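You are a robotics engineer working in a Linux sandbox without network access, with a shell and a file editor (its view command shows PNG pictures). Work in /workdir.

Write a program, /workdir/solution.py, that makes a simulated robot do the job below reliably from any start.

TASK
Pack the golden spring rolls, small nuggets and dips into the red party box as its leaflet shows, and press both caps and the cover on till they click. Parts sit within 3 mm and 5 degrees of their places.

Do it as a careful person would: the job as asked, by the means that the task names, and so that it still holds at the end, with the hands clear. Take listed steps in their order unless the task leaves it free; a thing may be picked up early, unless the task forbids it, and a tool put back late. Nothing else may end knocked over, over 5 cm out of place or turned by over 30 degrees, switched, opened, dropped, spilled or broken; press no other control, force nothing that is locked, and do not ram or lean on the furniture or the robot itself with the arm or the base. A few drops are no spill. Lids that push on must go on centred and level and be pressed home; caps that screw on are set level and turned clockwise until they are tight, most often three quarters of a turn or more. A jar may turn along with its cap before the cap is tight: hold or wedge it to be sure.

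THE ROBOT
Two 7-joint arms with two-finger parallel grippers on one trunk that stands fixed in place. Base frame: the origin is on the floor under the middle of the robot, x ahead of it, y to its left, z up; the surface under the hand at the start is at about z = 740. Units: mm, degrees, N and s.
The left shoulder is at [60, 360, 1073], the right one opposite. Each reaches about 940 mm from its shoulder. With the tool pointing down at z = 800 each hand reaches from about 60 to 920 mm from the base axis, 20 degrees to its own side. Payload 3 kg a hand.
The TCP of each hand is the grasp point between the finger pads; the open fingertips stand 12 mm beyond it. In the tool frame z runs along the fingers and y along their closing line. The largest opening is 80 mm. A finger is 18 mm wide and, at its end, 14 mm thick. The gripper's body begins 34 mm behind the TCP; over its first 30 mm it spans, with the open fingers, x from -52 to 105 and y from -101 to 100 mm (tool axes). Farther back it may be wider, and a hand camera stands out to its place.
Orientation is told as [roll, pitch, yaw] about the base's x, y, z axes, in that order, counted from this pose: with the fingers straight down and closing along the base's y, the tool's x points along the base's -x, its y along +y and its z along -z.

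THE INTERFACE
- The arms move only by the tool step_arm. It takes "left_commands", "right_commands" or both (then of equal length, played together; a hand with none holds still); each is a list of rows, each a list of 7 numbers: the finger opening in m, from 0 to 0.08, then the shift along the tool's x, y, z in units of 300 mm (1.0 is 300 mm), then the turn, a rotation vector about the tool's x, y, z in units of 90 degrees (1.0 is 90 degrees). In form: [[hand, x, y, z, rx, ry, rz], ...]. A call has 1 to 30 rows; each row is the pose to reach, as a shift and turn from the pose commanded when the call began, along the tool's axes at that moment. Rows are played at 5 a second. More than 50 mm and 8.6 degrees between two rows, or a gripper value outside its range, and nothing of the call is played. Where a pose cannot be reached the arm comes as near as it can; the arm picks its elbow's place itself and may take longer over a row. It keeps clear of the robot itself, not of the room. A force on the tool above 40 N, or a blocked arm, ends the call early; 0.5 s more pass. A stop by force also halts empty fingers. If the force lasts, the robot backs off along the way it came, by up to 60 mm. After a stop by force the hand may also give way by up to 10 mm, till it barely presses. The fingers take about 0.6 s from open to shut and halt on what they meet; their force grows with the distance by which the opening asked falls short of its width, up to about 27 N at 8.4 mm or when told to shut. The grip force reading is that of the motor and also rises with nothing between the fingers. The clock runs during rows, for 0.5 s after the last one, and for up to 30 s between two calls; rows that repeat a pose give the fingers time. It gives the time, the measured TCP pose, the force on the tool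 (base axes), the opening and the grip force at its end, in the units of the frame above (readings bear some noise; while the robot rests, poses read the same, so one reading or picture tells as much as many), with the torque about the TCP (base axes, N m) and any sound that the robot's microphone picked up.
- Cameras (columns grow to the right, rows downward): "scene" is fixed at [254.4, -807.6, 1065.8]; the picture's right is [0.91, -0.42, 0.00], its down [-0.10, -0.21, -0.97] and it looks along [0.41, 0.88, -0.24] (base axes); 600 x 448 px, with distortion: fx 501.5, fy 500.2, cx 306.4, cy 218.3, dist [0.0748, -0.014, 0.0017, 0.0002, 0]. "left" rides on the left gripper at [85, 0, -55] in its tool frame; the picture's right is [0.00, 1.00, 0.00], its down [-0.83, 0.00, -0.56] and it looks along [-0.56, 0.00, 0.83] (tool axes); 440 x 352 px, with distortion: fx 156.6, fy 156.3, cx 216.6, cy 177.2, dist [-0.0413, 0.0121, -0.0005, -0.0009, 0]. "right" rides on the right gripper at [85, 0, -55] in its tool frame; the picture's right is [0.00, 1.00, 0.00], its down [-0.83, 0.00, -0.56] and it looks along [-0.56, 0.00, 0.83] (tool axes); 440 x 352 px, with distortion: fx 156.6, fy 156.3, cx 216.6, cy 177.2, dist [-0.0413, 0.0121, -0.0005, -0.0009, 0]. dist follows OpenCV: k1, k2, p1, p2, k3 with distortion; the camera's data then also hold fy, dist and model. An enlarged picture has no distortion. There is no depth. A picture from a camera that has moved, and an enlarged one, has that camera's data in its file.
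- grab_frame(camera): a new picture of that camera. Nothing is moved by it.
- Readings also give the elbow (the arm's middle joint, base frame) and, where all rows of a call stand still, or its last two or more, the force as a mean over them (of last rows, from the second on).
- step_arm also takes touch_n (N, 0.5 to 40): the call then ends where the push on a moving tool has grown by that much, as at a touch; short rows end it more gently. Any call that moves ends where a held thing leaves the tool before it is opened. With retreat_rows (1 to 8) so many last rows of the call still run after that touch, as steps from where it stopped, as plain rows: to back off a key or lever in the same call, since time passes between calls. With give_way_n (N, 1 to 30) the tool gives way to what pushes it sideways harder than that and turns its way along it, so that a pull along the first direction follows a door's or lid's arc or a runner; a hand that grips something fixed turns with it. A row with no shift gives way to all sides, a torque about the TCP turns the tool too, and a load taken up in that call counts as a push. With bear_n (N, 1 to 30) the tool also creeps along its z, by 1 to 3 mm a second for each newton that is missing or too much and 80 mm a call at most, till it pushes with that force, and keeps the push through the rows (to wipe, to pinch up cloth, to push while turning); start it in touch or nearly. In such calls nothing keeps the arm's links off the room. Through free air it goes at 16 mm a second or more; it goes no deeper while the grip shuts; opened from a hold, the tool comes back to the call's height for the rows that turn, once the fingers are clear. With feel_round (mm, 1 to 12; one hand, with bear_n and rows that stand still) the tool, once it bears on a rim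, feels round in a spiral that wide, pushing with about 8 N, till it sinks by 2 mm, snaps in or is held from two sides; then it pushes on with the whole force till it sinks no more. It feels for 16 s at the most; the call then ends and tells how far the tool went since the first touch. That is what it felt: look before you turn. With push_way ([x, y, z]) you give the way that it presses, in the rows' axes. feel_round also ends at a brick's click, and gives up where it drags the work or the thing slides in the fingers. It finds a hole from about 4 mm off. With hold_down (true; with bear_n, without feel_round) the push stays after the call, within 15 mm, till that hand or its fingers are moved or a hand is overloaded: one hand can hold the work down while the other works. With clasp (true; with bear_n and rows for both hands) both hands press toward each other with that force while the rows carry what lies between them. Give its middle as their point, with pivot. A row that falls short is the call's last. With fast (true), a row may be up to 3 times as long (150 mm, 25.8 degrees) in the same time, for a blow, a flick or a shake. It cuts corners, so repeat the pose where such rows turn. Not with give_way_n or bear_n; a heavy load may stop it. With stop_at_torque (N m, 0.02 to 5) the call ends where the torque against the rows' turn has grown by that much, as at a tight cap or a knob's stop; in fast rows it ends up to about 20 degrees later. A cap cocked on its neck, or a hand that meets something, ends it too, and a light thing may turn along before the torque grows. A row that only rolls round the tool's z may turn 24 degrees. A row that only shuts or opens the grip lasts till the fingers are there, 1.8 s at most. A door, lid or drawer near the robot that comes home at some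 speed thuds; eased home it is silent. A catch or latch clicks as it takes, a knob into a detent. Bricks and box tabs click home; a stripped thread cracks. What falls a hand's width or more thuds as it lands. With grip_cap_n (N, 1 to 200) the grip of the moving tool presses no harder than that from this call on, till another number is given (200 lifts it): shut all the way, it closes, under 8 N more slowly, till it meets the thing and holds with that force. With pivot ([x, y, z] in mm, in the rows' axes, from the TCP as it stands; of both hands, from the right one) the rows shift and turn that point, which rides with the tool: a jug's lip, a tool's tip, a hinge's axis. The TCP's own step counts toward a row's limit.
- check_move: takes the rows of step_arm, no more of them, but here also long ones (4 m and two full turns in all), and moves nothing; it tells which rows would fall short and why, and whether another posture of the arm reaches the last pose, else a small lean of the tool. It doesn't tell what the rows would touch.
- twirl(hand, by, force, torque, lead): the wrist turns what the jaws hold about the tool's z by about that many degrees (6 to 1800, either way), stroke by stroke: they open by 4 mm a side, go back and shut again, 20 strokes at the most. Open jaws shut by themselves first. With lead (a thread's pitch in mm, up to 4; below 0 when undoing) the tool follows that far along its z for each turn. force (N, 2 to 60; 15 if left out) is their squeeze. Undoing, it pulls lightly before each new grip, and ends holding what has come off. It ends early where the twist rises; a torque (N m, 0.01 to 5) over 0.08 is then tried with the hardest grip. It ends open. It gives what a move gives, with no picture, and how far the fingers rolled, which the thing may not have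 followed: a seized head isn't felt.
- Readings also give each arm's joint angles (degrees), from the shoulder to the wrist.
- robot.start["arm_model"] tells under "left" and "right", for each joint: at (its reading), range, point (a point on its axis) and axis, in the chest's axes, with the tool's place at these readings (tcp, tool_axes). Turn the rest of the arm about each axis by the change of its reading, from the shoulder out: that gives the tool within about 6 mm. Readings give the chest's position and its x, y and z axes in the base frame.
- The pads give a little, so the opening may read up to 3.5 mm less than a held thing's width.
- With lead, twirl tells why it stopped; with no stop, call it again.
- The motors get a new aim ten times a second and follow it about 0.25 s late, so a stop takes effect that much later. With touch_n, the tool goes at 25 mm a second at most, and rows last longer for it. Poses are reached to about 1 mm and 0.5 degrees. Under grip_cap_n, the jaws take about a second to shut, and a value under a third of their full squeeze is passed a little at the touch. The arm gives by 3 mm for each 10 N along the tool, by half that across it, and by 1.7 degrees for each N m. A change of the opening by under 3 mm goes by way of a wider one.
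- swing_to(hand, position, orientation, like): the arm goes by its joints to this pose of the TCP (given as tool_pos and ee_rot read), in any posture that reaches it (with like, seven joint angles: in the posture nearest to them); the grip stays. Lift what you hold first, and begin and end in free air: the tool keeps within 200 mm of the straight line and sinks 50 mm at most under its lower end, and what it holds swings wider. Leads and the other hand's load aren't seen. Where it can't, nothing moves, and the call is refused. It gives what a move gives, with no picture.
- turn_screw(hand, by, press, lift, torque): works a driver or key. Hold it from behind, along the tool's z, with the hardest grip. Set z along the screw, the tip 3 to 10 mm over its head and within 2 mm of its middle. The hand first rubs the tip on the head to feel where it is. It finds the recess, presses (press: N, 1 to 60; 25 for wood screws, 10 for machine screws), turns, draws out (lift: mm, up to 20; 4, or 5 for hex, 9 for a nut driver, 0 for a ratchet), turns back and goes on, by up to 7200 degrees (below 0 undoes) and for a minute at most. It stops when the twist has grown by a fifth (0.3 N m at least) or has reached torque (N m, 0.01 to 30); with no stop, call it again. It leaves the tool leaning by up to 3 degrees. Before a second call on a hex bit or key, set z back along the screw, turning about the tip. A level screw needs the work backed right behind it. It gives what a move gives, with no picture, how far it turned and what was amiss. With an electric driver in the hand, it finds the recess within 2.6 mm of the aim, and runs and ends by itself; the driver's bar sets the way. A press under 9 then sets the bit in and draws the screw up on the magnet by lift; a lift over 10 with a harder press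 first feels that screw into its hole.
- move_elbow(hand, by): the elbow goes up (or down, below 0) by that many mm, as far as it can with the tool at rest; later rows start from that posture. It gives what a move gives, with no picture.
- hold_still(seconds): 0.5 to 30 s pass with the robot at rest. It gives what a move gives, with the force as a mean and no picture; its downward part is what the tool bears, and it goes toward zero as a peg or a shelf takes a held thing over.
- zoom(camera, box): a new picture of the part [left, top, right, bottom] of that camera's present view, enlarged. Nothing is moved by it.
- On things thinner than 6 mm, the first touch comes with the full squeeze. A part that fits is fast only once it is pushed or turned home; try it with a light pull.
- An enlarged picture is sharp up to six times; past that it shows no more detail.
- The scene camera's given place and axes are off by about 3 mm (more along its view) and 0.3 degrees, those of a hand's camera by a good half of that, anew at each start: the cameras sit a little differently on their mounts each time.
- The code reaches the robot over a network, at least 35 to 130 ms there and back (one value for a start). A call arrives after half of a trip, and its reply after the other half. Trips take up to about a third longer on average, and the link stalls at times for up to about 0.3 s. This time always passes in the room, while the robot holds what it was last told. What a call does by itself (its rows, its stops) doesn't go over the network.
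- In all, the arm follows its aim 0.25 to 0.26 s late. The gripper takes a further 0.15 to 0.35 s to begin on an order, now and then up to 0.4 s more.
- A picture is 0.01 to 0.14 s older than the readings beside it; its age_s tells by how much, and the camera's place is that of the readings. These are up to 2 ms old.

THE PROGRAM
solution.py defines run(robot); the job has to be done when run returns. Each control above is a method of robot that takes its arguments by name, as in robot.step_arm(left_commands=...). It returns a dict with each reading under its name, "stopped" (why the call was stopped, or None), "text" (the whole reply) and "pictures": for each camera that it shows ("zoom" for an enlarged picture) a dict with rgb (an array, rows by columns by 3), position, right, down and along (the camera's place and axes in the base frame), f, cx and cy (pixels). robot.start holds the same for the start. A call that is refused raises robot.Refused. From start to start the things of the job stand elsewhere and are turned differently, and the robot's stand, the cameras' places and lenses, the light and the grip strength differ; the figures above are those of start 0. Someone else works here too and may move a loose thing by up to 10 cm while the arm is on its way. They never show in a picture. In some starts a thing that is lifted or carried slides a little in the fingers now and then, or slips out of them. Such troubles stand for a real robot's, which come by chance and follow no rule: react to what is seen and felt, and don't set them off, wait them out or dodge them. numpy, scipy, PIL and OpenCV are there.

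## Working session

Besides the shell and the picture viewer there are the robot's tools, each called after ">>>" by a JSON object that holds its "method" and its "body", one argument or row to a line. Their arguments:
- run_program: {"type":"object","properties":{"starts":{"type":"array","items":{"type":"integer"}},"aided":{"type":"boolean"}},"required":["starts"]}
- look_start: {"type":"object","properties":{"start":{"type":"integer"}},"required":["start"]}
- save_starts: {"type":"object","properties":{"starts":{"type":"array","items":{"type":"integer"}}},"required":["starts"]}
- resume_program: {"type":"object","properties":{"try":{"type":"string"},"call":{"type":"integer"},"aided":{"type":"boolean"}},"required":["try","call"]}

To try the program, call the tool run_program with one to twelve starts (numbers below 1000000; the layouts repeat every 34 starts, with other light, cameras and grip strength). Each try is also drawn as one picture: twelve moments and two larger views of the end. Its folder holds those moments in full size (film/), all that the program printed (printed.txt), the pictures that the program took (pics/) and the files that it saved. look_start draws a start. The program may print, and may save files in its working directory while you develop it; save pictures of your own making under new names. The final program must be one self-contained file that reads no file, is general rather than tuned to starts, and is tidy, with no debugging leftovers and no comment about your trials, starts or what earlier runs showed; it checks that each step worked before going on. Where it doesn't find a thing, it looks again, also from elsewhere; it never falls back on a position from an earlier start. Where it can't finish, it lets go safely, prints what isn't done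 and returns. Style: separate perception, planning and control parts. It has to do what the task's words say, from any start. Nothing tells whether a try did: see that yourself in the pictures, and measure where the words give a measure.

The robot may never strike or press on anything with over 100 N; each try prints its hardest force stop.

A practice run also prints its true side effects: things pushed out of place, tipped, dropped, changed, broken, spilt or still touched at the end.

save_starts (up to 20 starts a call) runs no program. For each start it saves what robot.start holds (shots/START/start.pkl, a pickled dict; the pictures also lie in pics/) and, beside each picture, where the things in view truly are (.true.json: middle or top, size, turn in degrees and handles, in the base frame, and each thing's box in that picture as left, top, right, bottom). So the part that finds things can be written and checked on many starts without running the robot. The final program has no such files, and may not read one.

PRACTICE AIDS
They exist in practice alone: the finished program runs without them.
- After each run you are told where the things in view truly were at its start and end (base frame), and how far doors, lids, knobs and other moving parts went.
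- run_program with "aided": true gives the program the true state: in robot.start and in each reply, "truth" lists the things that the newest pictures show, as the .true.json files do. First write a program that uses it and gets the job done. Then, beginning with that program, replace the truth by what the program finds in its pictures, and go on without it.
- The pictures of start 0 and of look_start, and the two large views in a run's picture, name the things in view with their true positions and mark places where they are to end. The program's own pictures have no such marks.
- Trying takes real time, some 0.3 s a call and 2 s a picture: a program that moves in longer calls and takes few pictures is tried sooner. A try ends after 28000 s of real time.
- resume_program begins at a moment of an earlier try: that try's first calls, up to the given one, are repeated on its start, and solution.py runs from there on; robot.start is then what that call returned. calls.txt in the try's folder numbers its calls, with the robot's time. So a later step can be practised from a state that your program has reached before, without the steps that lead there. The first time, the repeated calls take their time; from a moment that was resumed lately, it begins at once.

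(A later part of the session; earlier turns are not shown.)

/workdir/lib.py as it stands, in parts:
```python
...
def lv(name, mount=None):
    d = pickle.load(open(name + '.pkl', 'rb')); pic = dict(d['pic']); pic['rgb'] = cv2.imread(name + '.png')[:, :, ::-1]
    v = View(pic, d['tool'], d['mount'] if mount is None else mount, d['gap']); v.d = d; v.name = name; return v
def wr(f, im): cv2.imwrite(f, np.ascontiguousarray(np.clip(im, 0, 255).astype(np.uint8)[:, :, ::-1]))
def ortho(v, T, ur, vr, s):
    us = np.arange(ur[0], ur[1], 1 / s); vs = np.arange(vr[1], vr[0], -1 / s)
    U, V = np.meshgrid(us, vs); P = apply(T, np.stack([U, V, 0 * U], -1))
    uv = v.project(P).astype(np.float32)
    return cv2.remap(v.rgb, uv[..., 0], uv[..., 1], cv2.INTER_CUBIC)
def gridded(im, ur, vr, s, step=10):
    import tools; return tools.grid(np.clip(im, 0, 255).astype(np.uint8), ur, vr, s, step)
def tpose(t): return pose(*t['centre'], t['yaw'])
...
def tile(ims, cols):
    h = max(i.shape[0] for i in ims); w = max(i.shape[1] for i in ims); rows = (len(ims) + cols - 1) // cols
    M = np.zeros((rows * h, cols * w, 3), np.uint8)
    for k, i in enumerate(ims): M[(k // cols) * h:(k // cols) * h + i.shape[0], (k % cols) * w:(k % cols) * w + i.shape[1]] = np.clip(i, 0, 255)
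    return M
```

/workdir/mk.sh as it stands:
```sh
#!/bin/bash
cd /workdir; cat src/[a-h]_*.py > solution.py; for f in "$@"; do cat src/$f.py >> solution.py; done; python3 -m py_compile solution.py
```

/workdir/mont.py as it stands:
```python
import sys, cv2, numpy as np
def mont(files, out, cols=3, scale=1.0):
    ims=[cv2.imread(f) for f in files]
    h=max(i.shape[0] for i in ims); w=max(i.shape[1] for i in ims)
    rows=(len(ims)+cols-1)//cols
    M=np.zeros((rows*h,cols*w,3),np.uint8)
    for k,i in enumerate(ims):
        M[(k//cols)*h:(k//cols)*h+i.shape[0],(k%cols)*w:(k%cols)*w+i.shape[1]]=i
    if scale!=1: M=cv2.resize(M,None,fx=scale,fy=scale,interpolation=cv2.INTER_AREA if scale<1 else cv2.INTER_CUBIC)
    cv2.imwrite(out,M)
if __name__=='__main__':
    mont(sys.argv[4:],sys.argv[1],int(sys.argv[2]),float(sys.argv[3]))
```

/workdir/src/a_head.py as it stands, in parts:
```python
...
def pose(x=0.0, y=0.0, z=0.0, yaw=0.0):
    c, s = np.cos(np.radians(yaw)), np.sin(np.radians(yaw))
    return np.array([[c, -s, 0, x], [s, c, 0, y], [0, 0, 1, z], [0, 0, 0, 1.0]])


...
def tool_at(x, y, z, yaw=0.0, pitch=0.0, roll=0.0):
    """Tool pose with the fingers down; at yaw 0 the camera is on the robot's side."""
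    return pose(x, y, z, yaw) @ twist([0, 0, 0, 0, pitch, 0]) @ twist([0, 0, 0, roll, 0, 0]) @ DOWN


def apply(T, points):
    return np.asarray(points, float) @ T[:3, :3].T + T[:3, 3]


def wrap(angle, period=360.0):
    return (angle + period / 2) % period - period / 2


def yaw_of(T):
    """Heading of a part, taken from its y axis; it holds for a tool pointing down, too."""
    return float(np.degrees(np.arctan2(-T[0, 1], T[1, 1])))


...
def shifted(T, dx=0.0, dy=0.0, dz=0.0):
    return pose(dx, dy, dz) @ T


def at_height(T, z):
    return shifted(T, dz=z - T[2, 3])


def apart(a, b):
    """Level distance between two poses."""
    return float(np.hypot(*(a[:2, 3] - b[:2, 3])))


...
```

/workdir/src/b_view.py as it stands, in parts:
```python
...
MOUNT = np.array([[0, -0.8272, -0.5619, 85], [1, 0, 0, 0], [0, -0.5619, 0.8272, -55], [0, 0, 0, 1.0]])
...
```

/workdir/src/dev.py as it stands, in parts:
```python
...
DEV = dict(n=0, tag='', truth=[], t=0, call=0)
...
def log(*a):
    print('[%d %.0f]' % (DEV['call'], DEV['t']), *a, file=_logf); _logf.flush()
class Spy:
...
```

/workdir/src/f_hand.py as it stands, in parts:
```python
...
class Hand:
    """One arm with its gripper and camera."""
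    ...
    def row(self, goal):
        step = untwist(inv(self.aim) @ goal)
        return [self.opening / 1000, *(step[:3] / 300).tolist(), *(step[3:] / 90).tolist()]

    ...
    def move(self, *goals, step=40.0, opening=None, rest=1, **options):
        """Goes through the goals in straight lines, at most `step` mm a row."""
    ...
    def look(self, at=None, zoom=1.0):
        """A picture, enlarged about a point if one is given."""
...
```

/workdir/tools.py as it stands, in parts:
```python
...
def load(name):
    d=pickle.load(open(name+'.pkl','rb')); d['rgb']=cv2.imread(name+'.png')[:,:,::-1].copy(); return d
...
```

View /workdir/runs/009_start0/film.png

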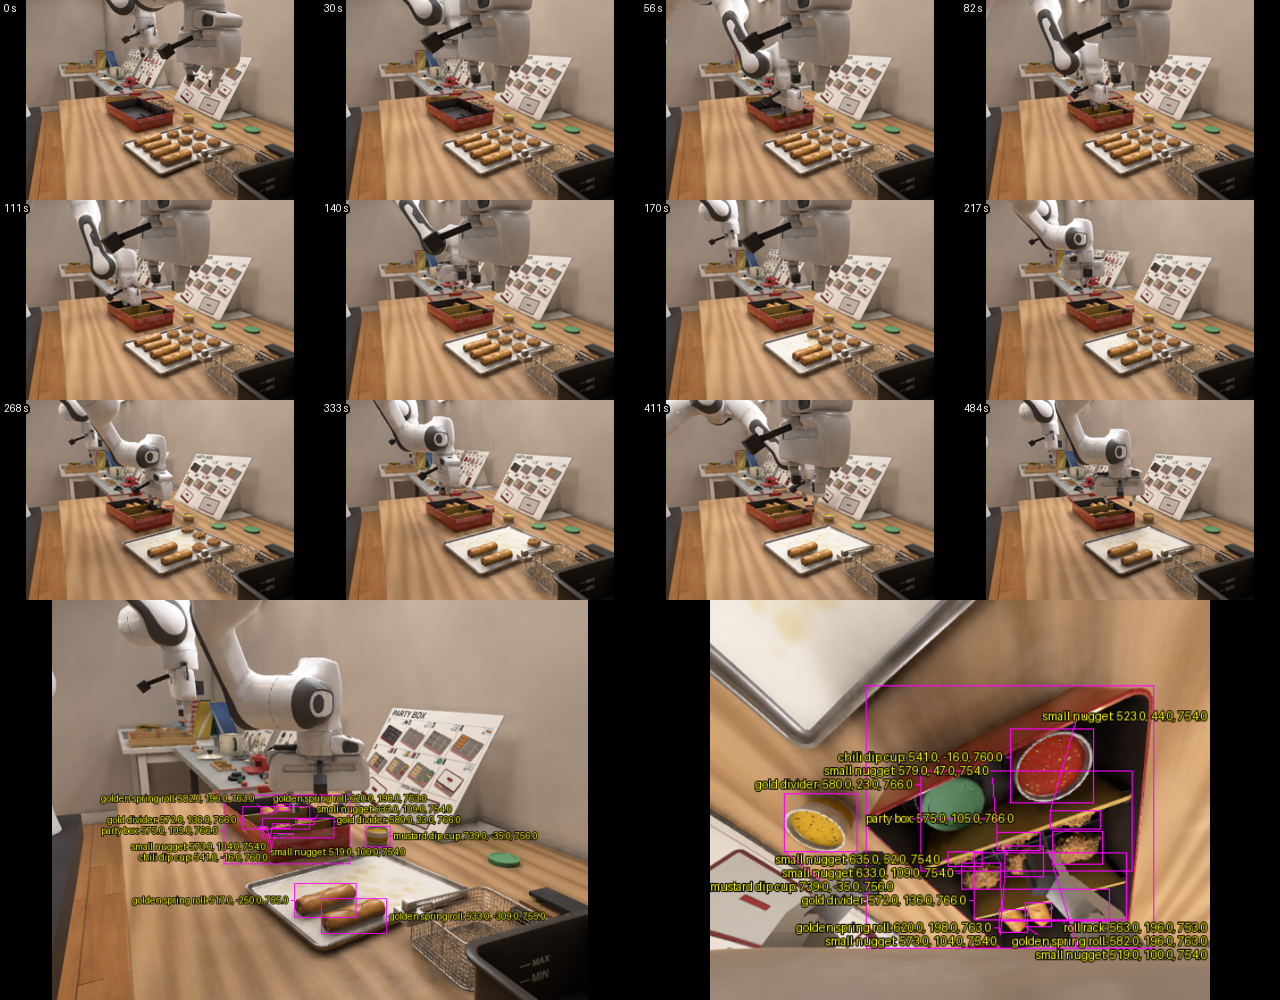

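```bash
cd /workdir; python3 mont.py viz/m.png 4 1 runs/009_start0/v00[4-9].png runs/009_start0/v01[0-2].png; python3 - <<'E'
import pickle
for n in range(1,13):
    d=pickle.load(open('runs/009_start0/v%03d.pkl'%n,'rb')); print(n,d['call'],[(t['centre'],t['yaw'],t['tilt']) for t in d['truth'] if 'box' in t['name']])
E
```

```text
1 5 [([554.0, 101.0, 766.0], -81.0, 0)]
2 18 [([554.0, 101.0, 766.0], -81.0, 0)]
3 19 [([554.0, 101.0, 766.0], -81.0, 0)]
4 28 [([554.0, 101.0, 766.0], -81.0, 0)]
5 36 [([554.0, 101.0, 766.0], -81.0, 0)]
6 39 [([554.0, 101.0, 766.0], -81.0, 0)]
7 40 [([554.0, 101.0, 766.0], -81.0, 0)]
8 41 [([554.0, 101.0, 766.0], -81.0, 0)]
9 46 [([554.0, 101.0, 766.0], -81.0, 0)]
10 58 [([557.0, 99.0, 766.0], -81.0, 0)]
11 62 [([575.0, 105.0, 766.0], -86.0, 0)]
12 63 [([575.0, 105.0, 766.0], -86.0, 0)]
```

View /workdir/viz/m.png

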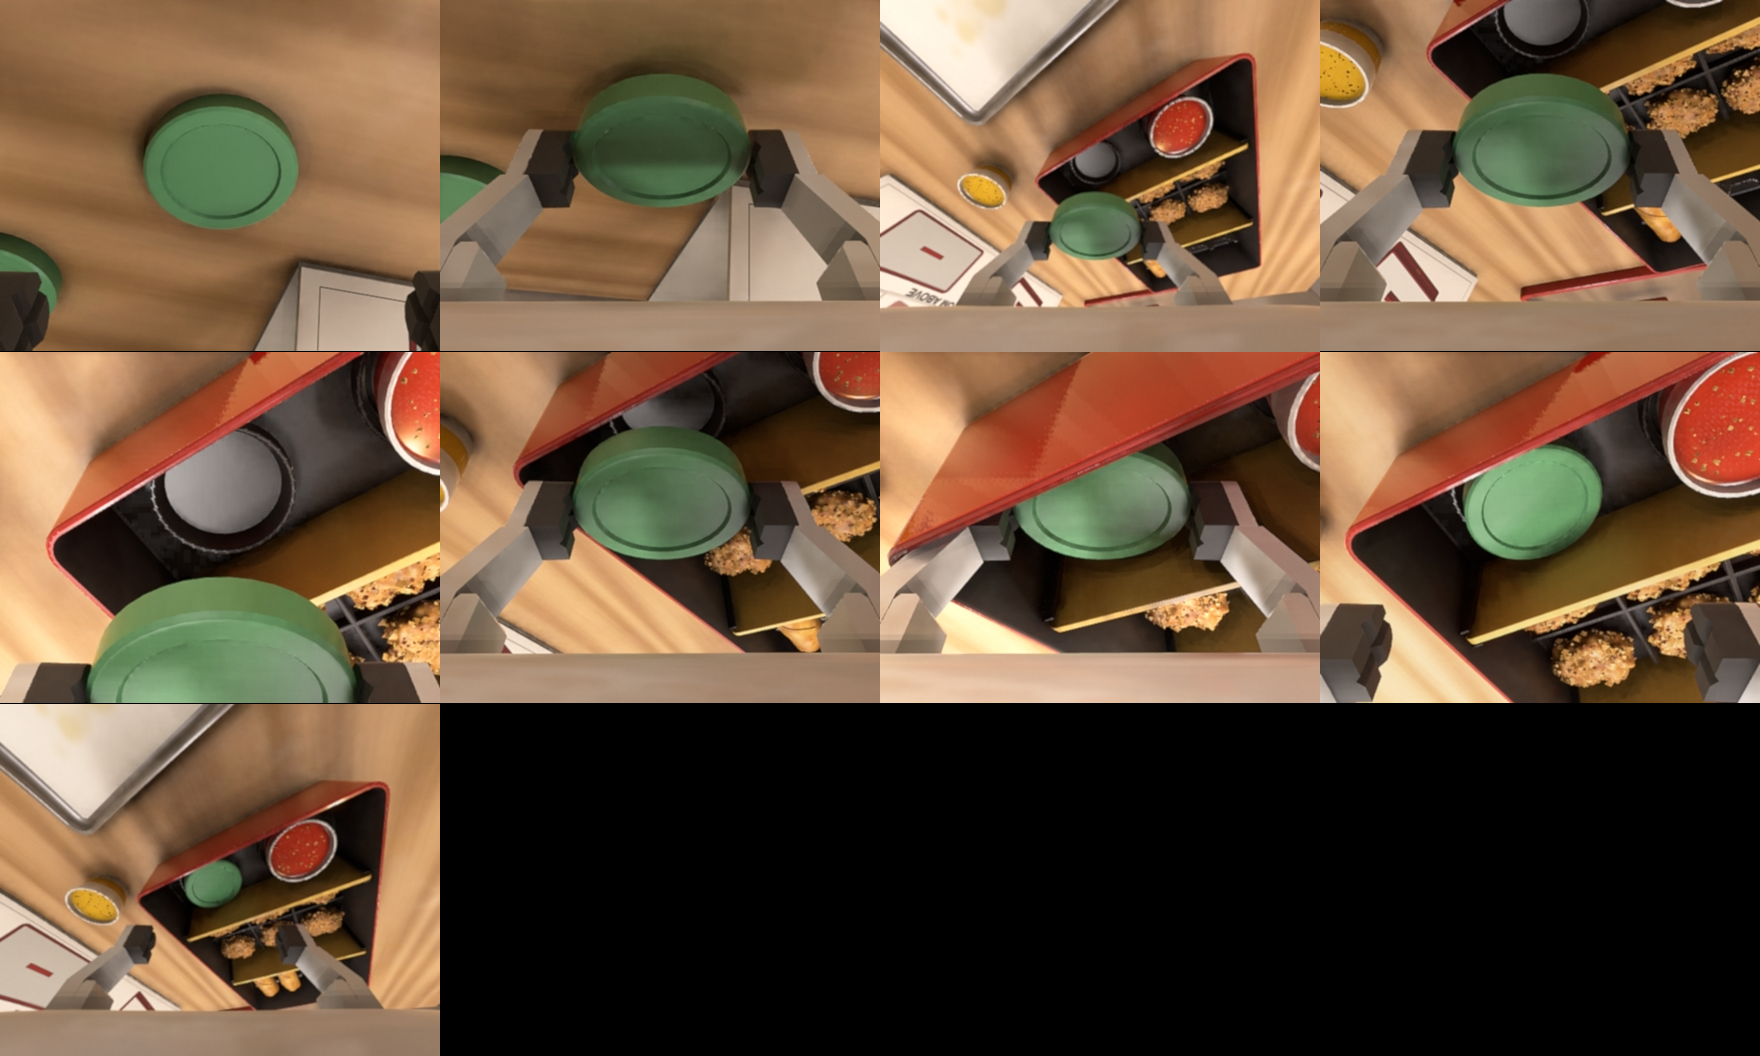

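```bash
cd /workdir; cat t_cal.py | head -40; ls runs/007_start0 | tr '\n' ' '; python3 - <<'E'
import json,glob,pickle,numpy as np
for s in range(20):
    T={}
    for f in glob.glob('shots/%d/pics/*.true.json'%s):
        for t in json.load(open(f))['things']: T[(t['name'],tuple(t['centre']))]=t
    st=pickle.load(open('shots/%d/start.pkl'%s,'rb'))
    g=lambda n:[(*map(int,t['centre'][:2]),int(t['yaw'])) for (k,_),t in T.items() if n in k]
    print(s,[t['foot_top_z'] for (k,_),t in T.items() if 'box' in k],g('box'),g('divider')[:1],g('rack'),g('chili'),g('mustard'),g('spring')[:1],np.round(st['left_tool_pos']),np.round(st['right_tool_pos']),np.round(st['chest position']))
E
```

```text
from tools import *
from scipy.optimize import least_squares
from scipy.ndimage import map_coordinates
import sys
np.set_printoptions(precision=2,suppress=True,linewidth=200)
a=np.radians(34.19); C0=np.array([[0,1,0],[-np.cos(a),0,-np.sin(a)],[-np.sin(a),0,np.cos(a)]]).T
def rim(b):
    P=[];Nn=[]
    for s in (1,-1):
        for u in np.arange(-138,139,4.): P.append([u,s*85,52]); Nn.append([0,s,0])
        for v in np.arange(-73,74,4.): P.append([s*150,v,52]); Nn.append([s,0,0])
    R=Rot.from_euler('z',b[2],degrees=True).as_matrix()
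    return np.array(P)@R.T+[b[0],b[1],b[3]],np.array(Nn)@R.T
def cam(p,x,mode):
    if mode=='tool':
        p=dict(p); R=p['extra']['R']; C=R@C0; p['position']=p['extra']['p']+R@[85,0,-55]; p['right'],p['down'],p['along']=C.T
    return fix(p,x)
def measure(p,P,Nn,rng):
    uv=project(p,P); T=np.cross(Nn,[0,0,1]); t=project(p,P+T)-uv; t/=np.linalg.norm(t,axis=1)[:,None]
    n=np.c_[t[:,1],-t[:,0]]; n*=np.sign(((project(p,P+Nn)-uv)*n).sum(1))[:,None]
    s=np.arange(-rng,rng+.01,.25); q=uv[:,None]+s[None,:,None]*n[:,None]
    im=cv2.GaussianBlur(p['rgb'][:,:,0].astype(np.float32),(0,0),.6)
    pr=map_coordinates(im,[q[...,1],q[...,0]],order=1,cval=np.nan)
    g=pr[:,4:]-pr[:,:-4]; ok=np.isfinite(g).all(1)&((P-p['position'])@p['along']>20); g=np.nan_to_num(g)
    k=g[:,1:-1].argmax(1)+1; i=np.arange(len(P))
    w=np.clip(g-.6*g[i,k][:,None],0,None)*(abs(np.arange(g.shape[1])-k[:,None])<8)
    off=(w*s[2:-2]).sum(1)/(w.sum(1)+1e-9); ok&=g[i,k]>20
    return uv+off[:,None]*n,n,ok
for st,b0 in ((0,[557,101,-81]),(1,[608,131,-89]),(2,[562,119,-88])):
  for S in 'LR':
    names=['%s%d'%(S,i) for i in range(11) if not(S=='R' and i==7)]+[S+'0z',S+'4z',S+'6z']
    pics=[load('runs/007_start%d/'%st+n) for n in names]
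    for mode in ('given','tool'):
        x=np.r_[b0,740,np.zeros(6)]
        for rng in (10,6,3,3):
            P,Nn=rim(x); M=[measure(cam(p,x[4:],mode),P,Nn,rng) for p in pics]
            def res(x,pics=pics,M=M):
                P,_=rim(x); return np.concatenate([((project(cam(p,x[4:],mode),P[ok])-q[ok])*n[ok]).sum(1) for p,(q,n,ok) in zip(pics,M)])
            r=least_squares(res,x,loss='cauchy',f_scale=.5 if rng<5 else 2); x=r.x
        per=[]
L0.pkl L0.png L0z.pkl L0z.png L1.pkl L1.png L10.pkl L10.png L2.pkl L2.png L3.pkl L3.png L4.pkl L4.png L4z.pkl L4z.png L5.pkl L5.png L6.pkl L6.png L6z.pkl L6z.png L7.pkl L7.png L8.pkl L8.png L9.pkl L9.png Lf10.pkl Lf10.png Lf40.pkl Lf40.png Lf80.pkl Lf80.png R0.pkl R0.png R0z.pkl R0z.png R1.pkl R1.png R10.pkl R10.png R2.pkl R2.png R3.pkl R3.png R4.pkl R4.png R4z.pkl R4z.png R5.pkl R5.png R6.pkl R6.png R6z.pkl R6z.png R7.pkl R7.png R8.pkl R8.png R9.pkl R9.png Rf10.pkl Rf10.png Rf40.pkl Rf40.png Rf80.pkl Rf80.png calls.txt film film.png pics printed.txt solution.py 0 [[740.0, 792.0]] [(557, 101, -81)] [(552, 340, -102)] [(751, 271, 3)] [(725, 114, -82)] [(739, -35, -117)] [(503, -166, 13)] [ 623.  154. 1016.] [ 557. -377.  984.] [   0.    0. 1073.]
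1 [[740.0, 792.0]] [(608, 131, -89)] [(618, 343, -90)] [(775, 178, -1)] [(764, 43, -89)] [(755, -30, -90)] [(577, -112, 2)] [ 481.  182. 1007.] [ 554. -300. 1061.] [  -0.   -0. 1073.]
2 [[740.0, 792.0]] [(562, 119, -88)] [(576, 342, -99)] [(770, 205, -1)] [(706, 57, -111)] [(804, 17, -100)] [(585, -141, 10)] [ 616.  252. 1010.] [ 555. -249. 1022.] [  -0.   -0. 1073.]
3 [[740.0, 792.0]] [(579, 99, -90)] [(558, 333, -94)] [(761, 190, 0)] [(736, 61, -97)] [(752, -32, -76)] [(551, -123, -1)] [ 548.  133. 1080.] [ 547. -308. 1086.] [  -0.   -0. 1073.]
4 [[740.0, 792.0]] [(618, 98, -89)] [(710, 341, -91)] [(780, 190, 0)] [(801, 58, -75)] [(766, -32, -92)] [(567, -122, 3)] [ 581.  133. 1034.] [ 568. -277. 1047.] [  -0.   -0. 1073.]
5 [[740.0, 792.0]] [(574, 125, -94)] [(692, 342, -91)] [(764, 203, 0)] [(743, 71, -90)] [(777, -91, -121)] [(508, -103, -2)] [667. 146. 989.] [ 537. -289. 1080.] [   0.    0. 1073.]
6 [[740.0, 792.0]] [(579, 115, -92)] [(654, 345, -95)] [(761, 183, -4)] [(759, 56, -79)] [(766, -31, -93)] [(493, -113, -12)] [ 606.  191. 1028.] [ 583. -325. 1059.] [  -0.   -0. 1073.]
7 [[740.0, 792.0]] [(568, 115, -74)] [(618, 343, -90)] [(770, 186, -2)] [(750, 54, -79)] [(742, -34, -91)] [(597, -132, 7)] [637. 149. 994.] [ 537. -272. 1018.] [  -0.    0. 1073.]
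8 [[740.0, 792.0]] [(604, 123, -89)] [(640, 337, -90)] [(774, 206, 2)] [(785, 53, -104)] [(737, -20, -92)] [(569, -128, 6)] [ 612.  216. 1006.] [ 572. -352. 1045.] [  -0.   -0. 1073.]
9 [[740.0, 792.0]] [(586, 119, -88)] [(586, 342, -79)] [(771, 205, -6)] [(755, 76, -75)] [(764, -66, -76)] [(506, -143, 2)] [ 578.  178. 1079.] [ 466. -221. 1088.] [   0.    0. 1073.]
10 [[740.0, 792.0]] [(555, 116, -84)] [(602, 337, -91)] [(771, 222, -5)] [(789, 67, -98)] [(712, 10, -107)] [(554, -125, 2)] [ 576.  123. 1048.] [ 559. -329. 1004.] [  -0.   -0. 1073.]
11 [[740.0, 792.0]] [(553, 116, -91)] [(574, 341, -91)] [(728, 182, -9)] [(779, 50, -77)] [(699, 37, -67)] [(570, -123, 5)] [ 654.  219. 1040.] [ 542. -354. 1020.] [   0.   -0. 1073.]
12 [[740.0, 792.0]] [(584, 113, -82)] [(598, 340, -88)] [(769, 197, -4)] [(756, 41, -81)] [(784, -51, -108)] [(529, -147, 0)] [ 576.  156. 1041.] [ 523. -296. 1000.] [  -0.   -0. 1073.]
13 [[740.0, 792.0]] [(596, 112, -94)] [(546, 357, -94)] [(773, 188, -5)] [(748, 43, -86)] [(773, -30, -81)] [(554, -140, 8)] [632. 143. 996.] [ 637. -287. 1055.] [   0.   -0. 1073.]
14 [[740.0, 792.0]] [(568, 89, -83)] [(632, 350, -85)] [(779, 181, 2)] [(800, 48, -65)] [(742, -42, -65)] [(545, -158, 0)] [ 624.  147. 1076.] [ 533. -295. 1077.] [  -0.   -0. 1073.]
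15 [[740.0, 792.0]] [(570, 22, -90)] [(695, 235, -89)] [(780, 90, 0)] [(740, -40, -94)] [(789, -129, -94)] [(586, -233, 5)] [ 481.   63. 1042.] [ 566. -396. 1015.] [  -0.    0. 1073.]
16 [[740.0, 792.0]] [(573, 96, -86)] [(597, 335, -89)] [(771, 215, 10)] [(786, 44, -116)] [(778, -34, -97)] [(573, -145, 7)] [515. 105. 991.] [ 491. -289. 1072.] [   0.    0. 1073.]
17 [[740.0, 792.0]] [(573, 99, -105)] [(586, 329, -91)] [(769, 203, -1)] [(772, 70, -87)] [(786, -6, -66)] [(528, -139, 3)] [621. 197. 994.] [ 538. -292. 1062.] [  -0.   -0. 1073.]
18 [[740.0, 792.0]] [(560, 87, -88)] [(718, 351, -88)] [(749, 187, -14)] [(761, 42, -103)] [(785, -35, -86)] [(558, -140, -8)] [ 562.  124. 1016.] [ 549. -366.  990.] [  -0.   -0. 1073.]
19 [[740.0, 792.0]] [(560, 107, -93)] [(644, 334, -88)] [(740, 187, 5)] [(785, 51, -77)] [(739, -30, -67)] [(609, -134, 0)] [ 626.  140. 1002.] [ 446. -290. 1051.] [  -0.   -0. 1073.]
```

```bash
cd /workdir; cat > src/e_plan.py <<'E'


# =====================================================================================
# Planning
# =====================================================================================

SHOULDER = {"left": np.array([60, 360, 1073.0]), "right": np.array([60, -360, 1073.0])}


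def bearing(side, point):
    """Heading from a shoulder to a point."""
    return float(np.degrees(np.arctan2(point[1] - SHOULDER[side][1], point[0] - SHOULDER[side][0])))


def winding(side, tool):
    """How far the last joint is turned at a tool pose; it can go from -119 to 209."""
    return wrap(yaw_of(tool) - bearing(side, tool[:3, 3]) - 45) + 45


def slack(side, tool):
    """How far the arm is from full stretch at a tool pose; below 0 where it cannot take the pose."""
    if not -112 < winding(side, tool) < 202:
        return -999.0
    axis = tool[:3, 2]
    flange = tool[:3, 3] - 207 * axis - SHOULDER[side]
    along = flange @ axis
    return 712 - float(np.hypot(along, np.linalg.norm(flange - along * axis) - 88))


def sight(point, heading, distance, slant, pitch=0.0):
    """Tool pose that puts the camera at a distance from a point, `slant` degrees behind its vertical."""
    eye = apply(pose(*point, heading), distance * np.array([-np.sin(np.radians(slant)), 0, np.cos(np.radians(slant))]))
    tool = tool_at(0, 0, 0, heading, pitch)
    return shifted(tool, *(eye - apply(tool, MOUNT[:3, 3])))
E
cat > src/col1.py <<'E'
def run(robot):
    robot = Spy(robot)
    L, R = Hand(robot, 'left'), Hand(robot, 'right')
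    T0 = list(DEV['truth'])
    get = lambda n: [tpose(t) for t in T0 if n in t['name']]
    box = at_height(get('party box')[0], 740)
    PARK = dict(left=tool_at(430, 450, 1000), right=tool_at(430, -450, 1000))
    def other(h): return R if h is L else L
    def use(h):
        o = other(h)
        if apart(o.pose, PARK[o.side]) > 20: o.move(at_height(o.aim, max(900, o.aim[2, 3])), PARK[o.side], opening=80)
    def shot(h, tag, g, *zooms, whole=True):
        DEV['tag'] = tag
        if slack(h.side, g) < 0: log('skip', tag); return
        h.move(g, rest=2, opening=80)
        if whole: h.look()
        for p, z in zooms: h.look(np.array(p), z)
    def cal(h):
        for x, y, z, yaw, pitch, zz in ((0, 0, 260, 90, 15, 1), (0, 10, 130, 90, 15, 0), (20, 0, 190, 10, 15, 0), (20, 0, 190, 180, 15, 0), (0, -20, 150, 90, -15, 0)):
            g = box @ tool_at(x, y, z, yaw, pitch)
            shot(h, 'cal', g, *([(apply(box, [0, 0, 52]), 1.6)] if zz else []))
    use(L); cal(L)
    shot(L, 'survey', tool_at(600, 340, 1000), ((620, 340, 770), 2))
    shot(L, 'survey', tool_at(740, 130, 1000), ((770, 130, 750), 2), ((920, 100, 860), 3))
    shot(L, 'survey', tool_at(680, 480, 1000))
    d = min(get('divider'), key=lambda p: p[1, 3]); shot(L, 'divider', tool_at(*d[:2, 3], 880, yaw_of(d) + 90), (d[:3, 3] + [-15, 0, 22], 1.8), whole=False)
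    d = get('rack')[0]; shot(L, 'rack', tool_at(*d[:2, 3], 880, yaw_of(d) + 90), (d[:3, 3], 2.2), whole=False)
    d = get('chili')[0]; shot(L, 'chili', sight(d[:3, 3], -20, 170, 25), (d[:3, 3], 3), whole=False)
    L.move(at_height(L.aim, 950)); use(R); cal(R)
    shot(R, 'survey', tool_at(580, -200, 1000), ((630, -200, 750), 2))
    shot(R, 'survey', tool_at(780, -170, 1000), ((850, -170, 750), 2))
    d = get('mustard')[0]; shot(R, 'mustard', sight(d[:3, 3], 20, 170, 35), (d[:3, 3], 3), whole=False)
    for d in get('spring'): shot(R, 'roll', sight(d[:3, 3], yaw_of(d), 170, 0, 20), (d[:3, 3], 3), whole=False)
    for d in get('nugget'): shot(R, 'nugget', sight(d[:3, 3], 0, 150, 0, 0), (d[:3, 3], 4), whole=False)
    R.move(at_height(R.aim, 950))
E
./mk.sh dev col1
```

```text
(no output)
```

>>> {"method": "run_program", "body": {
  "starts": [35,36,38,41,45,48,49,51],
  "aided": true
}}

```text
start 35: the program ran to its end; ended at 77 s after 68 calls; force stops 0; side effects: none; picture: runs/010_start35/film.png
truly, at the start (base frame, mm): party box middle [608.0, 131.0, 766.0], turned -89.0 degrees; gold divider middle [618.0, 343.0, 768.0], turned -90.0 degrees; gold divider middle [618.0, 313.0, 768.0], turned -90.0 degrees; roll rack middle [775.0, 178.0, 749.0], turned -1.0 degrees; golden spring roll middle [577.0, -112.0, 755.0], turned 2.0 degrees; golden spring roll middle [580.0, -160.0, 755.0], turned -3.0 degrees; golden spring roll middle [576.0, -208.0, 755.0], turned 1.0 degrees; golden spring roll middle [578.0, -256.0, 755.0], turned -4.0 degrees; small nugget middle [675.0, -122.0, 754.0], turned 7.0 degrees; small nugget middle [674.0, -186.0, 754.0], turned -11.0 degrees; small nugget middle [673.0, -250.0, 754.0], turned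 3.0 degrees; small nugget middle [743.0, -123.0, 754.0], turned -7.0 degrees; small nugget middle [742.0, -187.0, 754.0], turned 11.0 degrees; small nugget middle [741.0, -251.0, 754.0], turned -4.0 degrees; chili dip cup middle [764.0, 44.0, 756.0], turned -89.0 degrees; mustard dip cup middle [755.0, -29.0, 756.0], turned -90.0 degrees
truly, at the end (base frame, mm): party box middle [608.0, 131.0, 766.0], turned -89.0 degrees; gold divider middle [618.0, 343.0, 768.0], turned -90.0 degrees; gold divider middle [618.0, 313.0, 768.0], turned -90.0 degrees; roll rack middle [775.0, 178.0, 749.0], turned -1.0 degrees; golden spring roll middle [577.0, -112.0, 755.0], turned 2.0 degrees; golden spring roll middle [580.0, -160.0, 755.0], turned -3.0 degrees; golden spring roll middle [576.0, -208.0, 755.0], turned 1.0 degrees; small nugget middle [675.0, -122.0, 754.0], turned 7.0 degrees; small nugget middle [674.0, -186.0, 754.0], turned -11.0 degrees; small nugget middle [673.0, -250.0, 754.0], turned 3.0 degrees; small nugget middle [743.0, -123.0, 754.0], turned -7.0 degrees; small nugget middle [742.0, -187.0, 754.0], turned 11.0 degrees; small nugget middle [741.0, -251.0, 754.0], turned -4.0 degrees; chili dip cup middle [764.0, 44.0, 756.0], turned -89.0 degrees; mustard dip cup middle [755.0, -29.0, 756.0], turned -90.0 degrees; dip cup cap middle [905.0, -145.0, 745.0], turned -99.0 degrees

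start 36: the program ran to its end; ended at 76 s after 64 calls; force stops 0; side effects: none; picture: runs/010_start36/film.png
truly, at the start (base frame, mm): party box middle [562.0, 119.0, 766.0], turned -88.0 degrees; gold divider middle [577.0, 342.0, 768.0], turned -99.0 degrees; gold divider middle [572.0, 312.0, 768.0], turned -99.0 degrees; roll rack middle [770.0, 204.0, 749.0], turned -1.0 degrees; golden spring roll middle [585.0, -141.0, 755.0], turned 10.0 degrees; golden spring roll middle [594.0, -189.0, 755.0], turned 5.0 degrees; golden spring roll middle [597.0, -237.0, 755.0], turned 9.0 degrees; golden spring roll middle [606.0, -284.0, 755.0], turned 4.0 degrees; small nugget middle [683.0, -137.0, 754.0], turned 15.0 degrees; small nugget middle [691.0, -200.0, 754.0], turned -3.0 degrees; small nugget middle [699.0, -264.0, 754.0], turned 11.0 degrees; small nugget middle [750.0, -128.0, 754.0], turned 1.0 degrees; small nugget middle [759.0, -191.0, 754.0], turned 19.0 degrees; small nugget middle [767.0, -255.0, 754.0], turned 4.0 degrees; chili dip cup middle [706.0, 57.0, 756.0], turned -111.0 degrees; mustard dip cup middle [804.0, 17.0, 756.0], turned -100.0 degrees
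truly, at the end (base frame, mm): party box middle [562.0, 119.0, 766.0], turned -88.0 degrees; gold divider middle [577.0, 342.0, 768.0], turned -99.0 degrees; gold divider middle [572.0, 312.0, 768.0], turned -99.0 degrees; roll rack middle [770.0, 204.0, 749.0], turned -1.0 degrees; golden spring roll middle [585.0, -141.0, 755.0], turned 10.0 degrees; golden spring roll middle [594.0, -189.0, 755.0], turned 5.0 degrees; golden spring roll middle [597.0, -237.0, 755.0], turned 9.0 degrees; golden spring roll middle [606.0, -284.0, 755.0], turned 4.0 degrees; small nugget middle [683.0, -137.0, 754.0], turned 15.0 degrees; small nugget middle [691.0, -200.0, 754.0], turned -3.0 degrees; small nugget middle [699.0, -264.0, 754.0], turned 11.0 degrees; small nugget middle [750.0, -128.0, 754.0], turned 1.0 degrees; small nugget middle [759.0, -191.0, 754.0], turned 19.0 degrees; small nugget middle [767.0, -255.0, 754.0], turned 4.0 degrees; chili dip cup middle [706.0, 57.0, 756.0], turned -111.0 degrees; mustard dip cup middle [804.0, 17.0, 756.0], turned -100.0 degrees

start 38: the program ran to its end; ended at 74 s after 68 calls; force stops 0; side effects: none; picture: runs/010_start38/film.png
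truly, at the start (base frame, mm): party box middle [618.0, 98.0, 766.0], turned -89.0 degrees; gold divider middle [710.0, 341.0, 768.0], turned -91.0 degrees; gold divider middle [709.0, 311.0, 768.0], turned -91.0 degrees; roll rack middle [780.0, 190.0, 749.0], turned 0.0 degrees; golden spring roll middle [567.0, -122.0, 755.0], turned 3.0 degrees; golden spring roll middle [571.0, -170.0, 755.0], turned -2.0 degrees; golden spring roll middle [568.0, -218.0, 755.0], turned 2.0 degrees; golden spring roll middle [571.0, -266.0, 755.0], turned -3.0 degrees; small nugget middle [665.0, -130.0, 754.0], turned 8.0 degrees; small nugget middle [666.0, -194.0, 754.0], turned -10.0 degrees; small nugget middle [666.0, -258.0, 754.0], turned 4.0 degrees; small nugget middle [733.0, -130.0, 754.0], turned -6.0 degrees; small nugget middle [734.0, -194.0, 754.0], turned 12.0 degrees; small nugget middle [734.0, -258.0, 754.0], turned -3.0 degrees; chili dip cup middle [801.0, 58.0, 756.0], turned -75.0 degrees; mustard dip cup middle [766.0, -32.0, 756.0], turned -92.0 degrees
truly, at the end (base frame, mm): party box middle [618.0, 98.0, 766.0], turned -89.0 degrees; gold divider middle [710.0, 341.0, 768.0], turned -91.0 degrees; gold divider middle [709.0, 311.0, 768.0], turned -91.0 degrees; roll rack middle [780.0, 190.0, 749.0], turned 0.0 degrees; golden spring roll middle [567.0, -122.0, 755.0], turned 3.0 degrees; golden spring roll middle [571.0, -170.0, 755.0], turned -2.0 degrees; golden spring roll middle [568.0, -218.0, 755.0], turned 2.0 degrees; golden spring roll middle [571.0, -266.0, 755.0], turned -3.0 degrees; small nugget middle [665.0, -130.0, 754.0], turned 8.0 degrees; small nugget middle [666.0, -194.0, 754.0], turned -10.0 degrees; small nugget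 middle [666.0, -258.0, 754.0], turned 4.0 degrees; small nugget middle [733.0, -130.0, 754.0], turned -6.0 degrees; small nugget middle [734.0, -194.0, 754.0], turned 12.0 degrees; small nugget middle [734.0, -258.0, 754.0], turned -3.0 degrees; chili dip cup middle [801.0, 58.0, 756.0], turned -75.0 degrees; mustard dip cup middle [766.0, -32.0, 756.0], turned -92.0 degrees

start 41: the program ran to its end; ended at 83 s after 67 calls; force stops 0; side effects: none; picture: runs/010_start41/film.png
truly, at the start (base frame, mm): party box middle [568.0, 115.0, 766.0], turned -74.0 degrees; gold divider middle [618.0, 343.0, 768.0], turned -90.0 degrees; gold divider middle [618.0, 313.0, 768.0], turned -90.0 degrees; roll rack middle [770.0, 185.0, 749.0], turned -2.0 degrees; golden spring roll middle [597.0, -132.0, 755.0], turned 7.0 degrees; golden spring roll middle [603.0, -180.0, 755.0], turned 2.0 degrees; golden spring roll middle [603.0, -228.0, 755.0], turned 6.0 degrees; golden spring roll middle [609.0, -276.0, 755.0], turned 1.0 degrees; small nugget middle [695.0, -134.0, 754.0], turned 12.0 degrees; small nugget middle [699.0, -198.0, 754.0], turned -6.0 degrees; small nugget middle [703.0, -262.0, 754.0], turned 8.0 degrees; small nugget middle [763.0, -129.0, 754.0], turned -2.0 degrees; small nugget middle [767.0, -193.0, 754.0], turned 16.0 degrees; small nugget middle [771.0, -257.0, 754.0], turned 1.0 degrees; chili dip cup middle [750.0, 53.0, 756.0], turned -79.0 degrees; mustard dip cup middle [742.0, -35.0, 756.0], turned -91.0 degrees
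truly, at the end (base frame, mm): party box middle [568.0, 115.0, 766.0], turned -74.0 degrees; gold divider middle [618.0, 343.0, 768.0], turned -90.0 degrees; gold divider middle [618.0, 313.0, 768.0], turned -90.0 degrees; roll rack middle [770.0, 185.0, 749.0], turned -2.0 degrees; golden spring roll middle [597.0, -132.0, 755.0], turned 7.0 degrees; golden spring roll middle [603.0, -180.0, 755.0], turned 2.0 degrees; golden spring roll middle [603.0, -228.0, 755.0], turned 6.0 degrees; golden spring roll middle [609.0, -276.0, 755.0], turned 1.0 degrees; small nugget middle [695.0, -134.0, 754.0], turned 12.0 degrees; small nugget middle [699.0, -198.0, 754.0], turned -6.0 degrees; small nugget middle [703.0, -262.0, 754.0], turned 8.0 degrees; small nugget middle [763.0, -129.0, 754.0], turned -2.0 degrees; small nugget middle [767.0, -193.0, 754.0], turned 16.0 degrees; small nugget middle [771.0, -257.0, 754.0], turned 1.0 degrees; chili dip cup middle [750.0, 53.0, 756.0], turned -79.0 degrees; mustard dip cup middle [742.0, -35.0, 756.0], turned -91.0 degrees

start 45: the program ran to its end; ended at 82 s after 70 calls; force stops 0; side effects: none; picture: runs/010_start45/film.png
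truly, at the start (base frame, mm): party box middle [553.0, 116.0, 766.0], turned -91.0 degrees; gold divider middle [574.0, 341.0, 768.0], turned -91.0 degrees; gold divider middle [574.0, 311.0, 768.0], turned -91.0 degrees; roll rack middle [728.0, 182.0, 749.0], turned -9.0 degrees; golden spring roll middle [570.0, -123.0, 755.0], turned 5.0 degrees; golden spring roll middle [575.0, -170.0, 755.0], turned 0.0 degrees; golden spring roll middle [574.0, -219.0, 755.0], turned 4.0 degrees; golden spring roll middle [579.0, -266.0, 755.0], turned -1.0 degrees; small nugget middle [669.0, -127.0, 754.0], turned 10.0 degrees; small nugget middle [671.0, -191.0, 754.0], turned -8.0 degrees; small nugget middle [673.0, -255.0, 754.0], turned 6.0 degrees; small nugget middle [737.0, -124.0, 754.0], turned -4.0 degrees; small nugget middle [739.0, -188.0, 754.0], turned 14.0 degrees; small nugget middle [741.0, -252.0, 754.0], turned -1.0 degrees; chili dip cup middle [779.0, 50.0, 756.0], turned -77.0 degrees; mustard dip cup middle [699.0, 37.0, 756.0], turned -67.0 degrees
truly, at the end (base frame, mm): party box middle [553.0, 116.0, 766.0], turned -91.0 degrees; gold divider middle [574.0, 341.0, 768.0], turned -91.0 degrees; gold divider middle [574.0, 311.0, 768.0], turned -91.0 degrees; roll rack middle [728.0, 182.0, 749.0], turned -9.0 degrees; golden spring roll middle [570.0, -123.0, 755.0], turned 5.0 degrees; golden spring roll middle [575.0, -170.0, 755.0], turned 0.0 degrees; golden spring roll middle [574.0, -219.0, 755.0], turned 4.0 degrees; golden spring roll middle [579.0, -266.0, 755.0], turned -1.0 degrees; small nugget middle [669.0, -127.0, 754.0], turned 10.0 degrees; small nugget middle [671.0, -191.0, 754.0], turned -8.0 degrees; small nugget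 middle [673.0, -255.0, 754.0], turned 6.0 degrees; small nugget middle [737.0, -124.0, 754.0], turned -4.0 degrees; small nugget middle [739.0, -188.0, 754.0], turned 14.0 degrees; small nugget middle [741.0, -252.0, 754.0], turned -1.0 degrees; chili dip cup middle [779.0, 50.0, 756.0], turned -77.0 degrees; mustard dip cup middle [699.0, 37.0, 756.0], turned -67.0 degrees

start 48: the program ran to its end; ended at 79 s after 68 calls; force stops 0; side effects: none; picture: runs/010_start48/film.png
truly, at the start (base frame, mm): party box middle [568.0, 89.0, 766.0], turned -83.0 degrees; gold divider middle [631.0, 350.0, 768.0], turned -84.0 degrees; gold divider middle [634.0, 320.0, 768.0], turned -84.0 degrees; roll rack middle [779.0, 181.0, 749.0], turned 2.0 degrees; golden spring roll middle [545.0, -158.0, 755.0], turned 0.0 degrees; golden spring roll middle [545.0, -206.0, 755.0], turned -5.0 degrees; golden spring roll middle [540.0, -254.0, 755.0], turned -1.0 degrees; golden spring roll middle [541.0, -302.0, 755.0], turned -6.0 degrees; small nugget middle [642.0, -170.0, 754.0], turned 5.0 degrees; small nugget middle [639.0, -234.0, 754.0], turned -13.0 degrees; small nugget middle [637.0, -298.0, 754.0], turned 1.0 degrees; small nugget middle [710.0, -173.0, 754.0], turned -9.0 degrees; small nugget middle [707.0, -237.0, 754.0], turned 9.0 degrees; small nugget middle [704.0, -301.0, 754.0], turned -6.0 degrees; chili dip cup middle [800.0, 49.0, 756.0], turned -65.0 degrees; mustard dip cup middle [742.0, -42.0, 756.0], turned -65.0 degrees
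truly, at the end (base frame, mm): party box middle [568.0, 89.0, 766.0], turned -83.0 degrees; gold divider middle [631.0, 350.0, 768.0], turned -84.0 degrees; gold divider middle [634.0, 320.0, 768.0], turned -84.0 degrees; roll rack middle [779.0, 181.0, 749.0], turned 2.0 degrees; golden spring roll middle [545.0, -158.0, 755.0], turned 0.0 degrees; golden spring roll middle [545.0, -206.0, 755.0], turned -5.0 degrees; golden spring roll middle [540.0, -254.0, 755.0], turned -1.0 degrees; golden spring roll middle [541.0, -302.0, 755.0], turned -6.0 degrees; small nugget middle [642.0, -170.0, 754.0], turned 5.0 degrees; small nugget middle [639.0, -234.0, 754.0], turned -13.0 degrees; small nugget middle [637.0, -298.0, 754.0], turned 1.0 degrees; small nugget middle [710.0, -173.0, 754.0], turned -9.0 degrees; small nugget middle [707.0, -237.0, 754.0], turned 9.0 degrees; small nugget middle [704.0, -301.0, 754.0], turned -6.0 degrees; chili dip cup middle [800.0, 49.0, 756.0], turned -65.0 degrees; mustard dip cup middle [742.0, -42.0, 756.0], turned -65.0 degrees

start 49: the program ran to its end; ended at 76 s after 68 calls; force stops 0; side effects: none; picture: runs/010_start49/film.png
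truly, at the start (base frame, mm): party box middle [570.0, 22.0, 766.0], turned -90.0 degrees; gold divider middle [695.0, 235.0, 768.0], turned -89.0 degrees; gold divider middle [695.0, 205.0, 768.0], turned -89.0 degrees; roll rack middle [780.0, 90.0, 749.0], turned 0.0 degrees; golden spring roll middle [586.0, -233.0, 755.0], turned 5.0 degrees; golden spring roll middle [591.0, -281.0, 755.0], turned 0.0 degrees; golden spring roll middle [589.0, -329.0, 755.0], turned 4.0 degrees; golden spring roll middle [594.0, -377.0, 755.0], turned -1.0 degrees; small nugget middle [684.0, -237.0, 754.0], turned 10.0 degrees; small nugget middle [687.0, -301.0, 754.0], turned -8.0 degrees; small nugget middle [689.0, -365.0, 754.0], turned 6.0 degrees; small nugget middle [752.0, -235.0, 754.0], turned -4.0 degrees; small nugget middle [754.0, -299.0, 754.0], turned 14.0 degrees; small nugget middle [757.0, -363.0, 754.0], turned -1.0 degrees; chili dip cup middle [740.0, -40.0, 756.0], turned -94.0 degrees; mustard dip cup middle [789.0, -129.0, 756.0], turned -94.0 degrees
truly, at the end (base frame, mm): party box middle [570.0, 22.0, 766.0], turned -90.0 degrees; gold divider middle [695.0, 235.0, 768.0], turned -89.0 degrees; gold divider middle [695.0, 205.0, 768.0], turned -89.0 degrees; roll rack middle [780.0, 90.0, 749.0], turned 0.0 degrees; golden spring roll middle [586.0, -233.0, 755.0], turned 5.0 degrees; golden spring roll middle [591.0, -281.0, 755.0], turned 0.0 degrees; golden spring roll middle [589.0, -329.0, 755.0], turned 4.0 degrees; golden spring roll middle [594.0, -377.0, 755.0], turned -1.0 degrees; small nugget middle [684.0, -237.0, 754.0], turned 10.0 degrees; small nugget middle [687.0, -301.0, 754.0], turned -8.0 degrees; small nugget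 middle [689.0, -365.0, 754.0], turned 6.0 degrees; small nugget middle [752.0, -235.0, 754.0], turned -4.0 degrees; small nugget middle [754.0, -299.0, 754.0], turned 14.0 degrees; small nugget middle [757.0, -363.0, 754.0], turned -1.0 degrees; chili dip cup middle [740.0, -40.0, 756.0], turned -94.0 degrees; mustard dip cup middle [789.0, -129.0, 756.0], turned -94.0 degrees

start 51: the program ran to its end; ended at 80 s after 70 calls; force stops 0; side effects: none; picture: runs/010_start51/film.png
truly, at the start (base frame, mm): party box middle [573.0, 99.0, 766.0], turned -105.0 degrees; gold divider middle [586.0, 329.0, 768.0], turned -91.0 degrees; gold divider middle [586.0, 299.0, 768.0], turned -91.0 degrees; roll rack middle [769.0, 203.0, 749.0], turned -1.0 degrees; golden spring roll middle [528.0, -139.0, 755.0], turned 3.0 degrees; golden spring roll middle [532.0, -187.0, 755.0], turned -2.0 degrees; golden spring roll middle [529.0, -235.0, 755.0], turned 2.0 degrees; golden spring roll middle [532.0, -283.0, 755.0], turned -3.0 degrees; small nugget middle [626.0, -146.0, 754.0], turned 8.0 degrees; small nugget middle [627.0, -210.0, 754.0], turned -10.0 degrees; small nugget middle [627.0, -274.0, 754.0], turned 4.0 degrees; small nugget middle [694.0, -146.0, 754.0], turned -6.0 degrees; small nugget middle [695.0, -210.0, 754.0], turned 12.0 degrees; small nugget middle [695.0, -274.0, 754.0], turned -3.0 degrees; chili dip cup middle [772.0, 70.0, 756.0], turned -87.0 degrees; mustard dip cup middle [786.0, -6.0, 756.0], turned -66.0 degrees
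truly, at the end (base frame, mm): party box middle [573.0, 99.0, 766.0], turned -105.0 degrees; gold divider middle [586.0, 329.0, 768.0], turned -91.0 degrees; gold divider middle [586.0, 299.0, 768.0], turned -91.0 degrees; roll rack middle [769.0, 203.0, 749.0], turned -1.0 degrees; golden spring roll middle [528.0, -139.0, 755.0], turned 3.0 degrees; golden spring roll middle [532.0, -187.0, 755.0], turned -2.0 degrees; golden spring roll middle [529.0, -235.0, 755.0], turned 2.0 degrees; golden spring roll middle [532.0, -283.0, 755.0], turned -3.0 degrees; small nugget middle [626.0, -146.0, 754.0], turned 8.0 degrees; small nugget middle [627.0, -210.0, 754.0], turned -10.0 degrees; small nugget middle [627.0, -274.0, 754.0], turned 4.0 degrees; small nugget middle [694.0, -146.0, 754.0], turned -6.0 degrees; small nugget middle [695.0, -210.0, 754.0], turned 12.0 degrees; small nugget middle [695.0, -274.0, 754.0], turned -3.0 degrees; chili dip cup middle [772.0, 70.0, 756.0], turned -87.0 degrees; mustard dip cup middle [786.0, -6.0, 756.0], turned -66.0 degrees
```

```bash
cd /workdir; ls runs; for d in runs/010*; do echo $d; cat $d/log.txt | cut -c1-200; done
```

```text
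002_start1
003_start0
004_start0
005_start0
006_start0
007_start0
007_start1
007_start2
008_start0
009_start0
010_start35
010_start36
010_start38
010_start41
010_start45
010_start48
010_start49
010_start51
runs/010_start35
[37 47] skip cal
[63 72] skip nugget
runs/010_start36
[37 48] skip cal
[47 61] skip mustard
[61 73] skip nugget
[61 73] skip nugget
runs/010_start38
[28 32] skip chili
[35 43] skip cal
runs/010_start41
[66 82] skip nugget
[66 82] skip nugget
[66 82] skip nugget
runs/010_start45
[37 49] skip cal
runs/010_start48
[28 34] skip chili
[35 45] skip cal
runs/010_start49
[28 34] skip chili
[35 44] skip cal
runs/010_start51
[37 48] skip cal
```

```bash
cd /workdir; cat >> lib.py <<'E'
def views(run, tag=None, side=None, mounts=None):
    out = []
    for f in sorted(glob.glob('/workdir/runs/%s/v*.pkl' % run)):
        d = pickle.load(open(f, 'rb'))
        if (tag is None or d['tag'] == tag or (tag.endswith('*') and d['tag'].startswith(tag[:-1]))) and side in (None, d['side']): out.append(lv(f[:-4], mounts[d['side']] if mounts else None))
    return out
R10 = ['010_start%d' % s for s in (35, 36, 38, 41, 45, 48, 49, 51)]
E
python3 - <<'E'
from lib import *
wr('viz/m.png',cv2.resize(tile([views(r,'survey','left')[4].rgb for r in R10],4),None,fx=1.1,fy=1.1))
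ims=[]
for r in (R10[0],R10[2],R10[4],R10[5],R10[7]):
    vs=views(r,'nugget'); row=[]
    for v in vs:
        t=min([t for t in v.d['truth'] if 'nugget' in t['name']],key=lambda t:np.hypot(*(np.array(t['centre'])-v.eye)[:2]))
        row.append(gridded(ortho(v,tpose(t),(-35,35),(-28,28),4),(-35,35),(-28,28),4,35))
    ims+=row+[row[0]*0]*(6-len(row))
wr('viz/m2.png',tile(ims,6))
E
```

```text
(no output)
```

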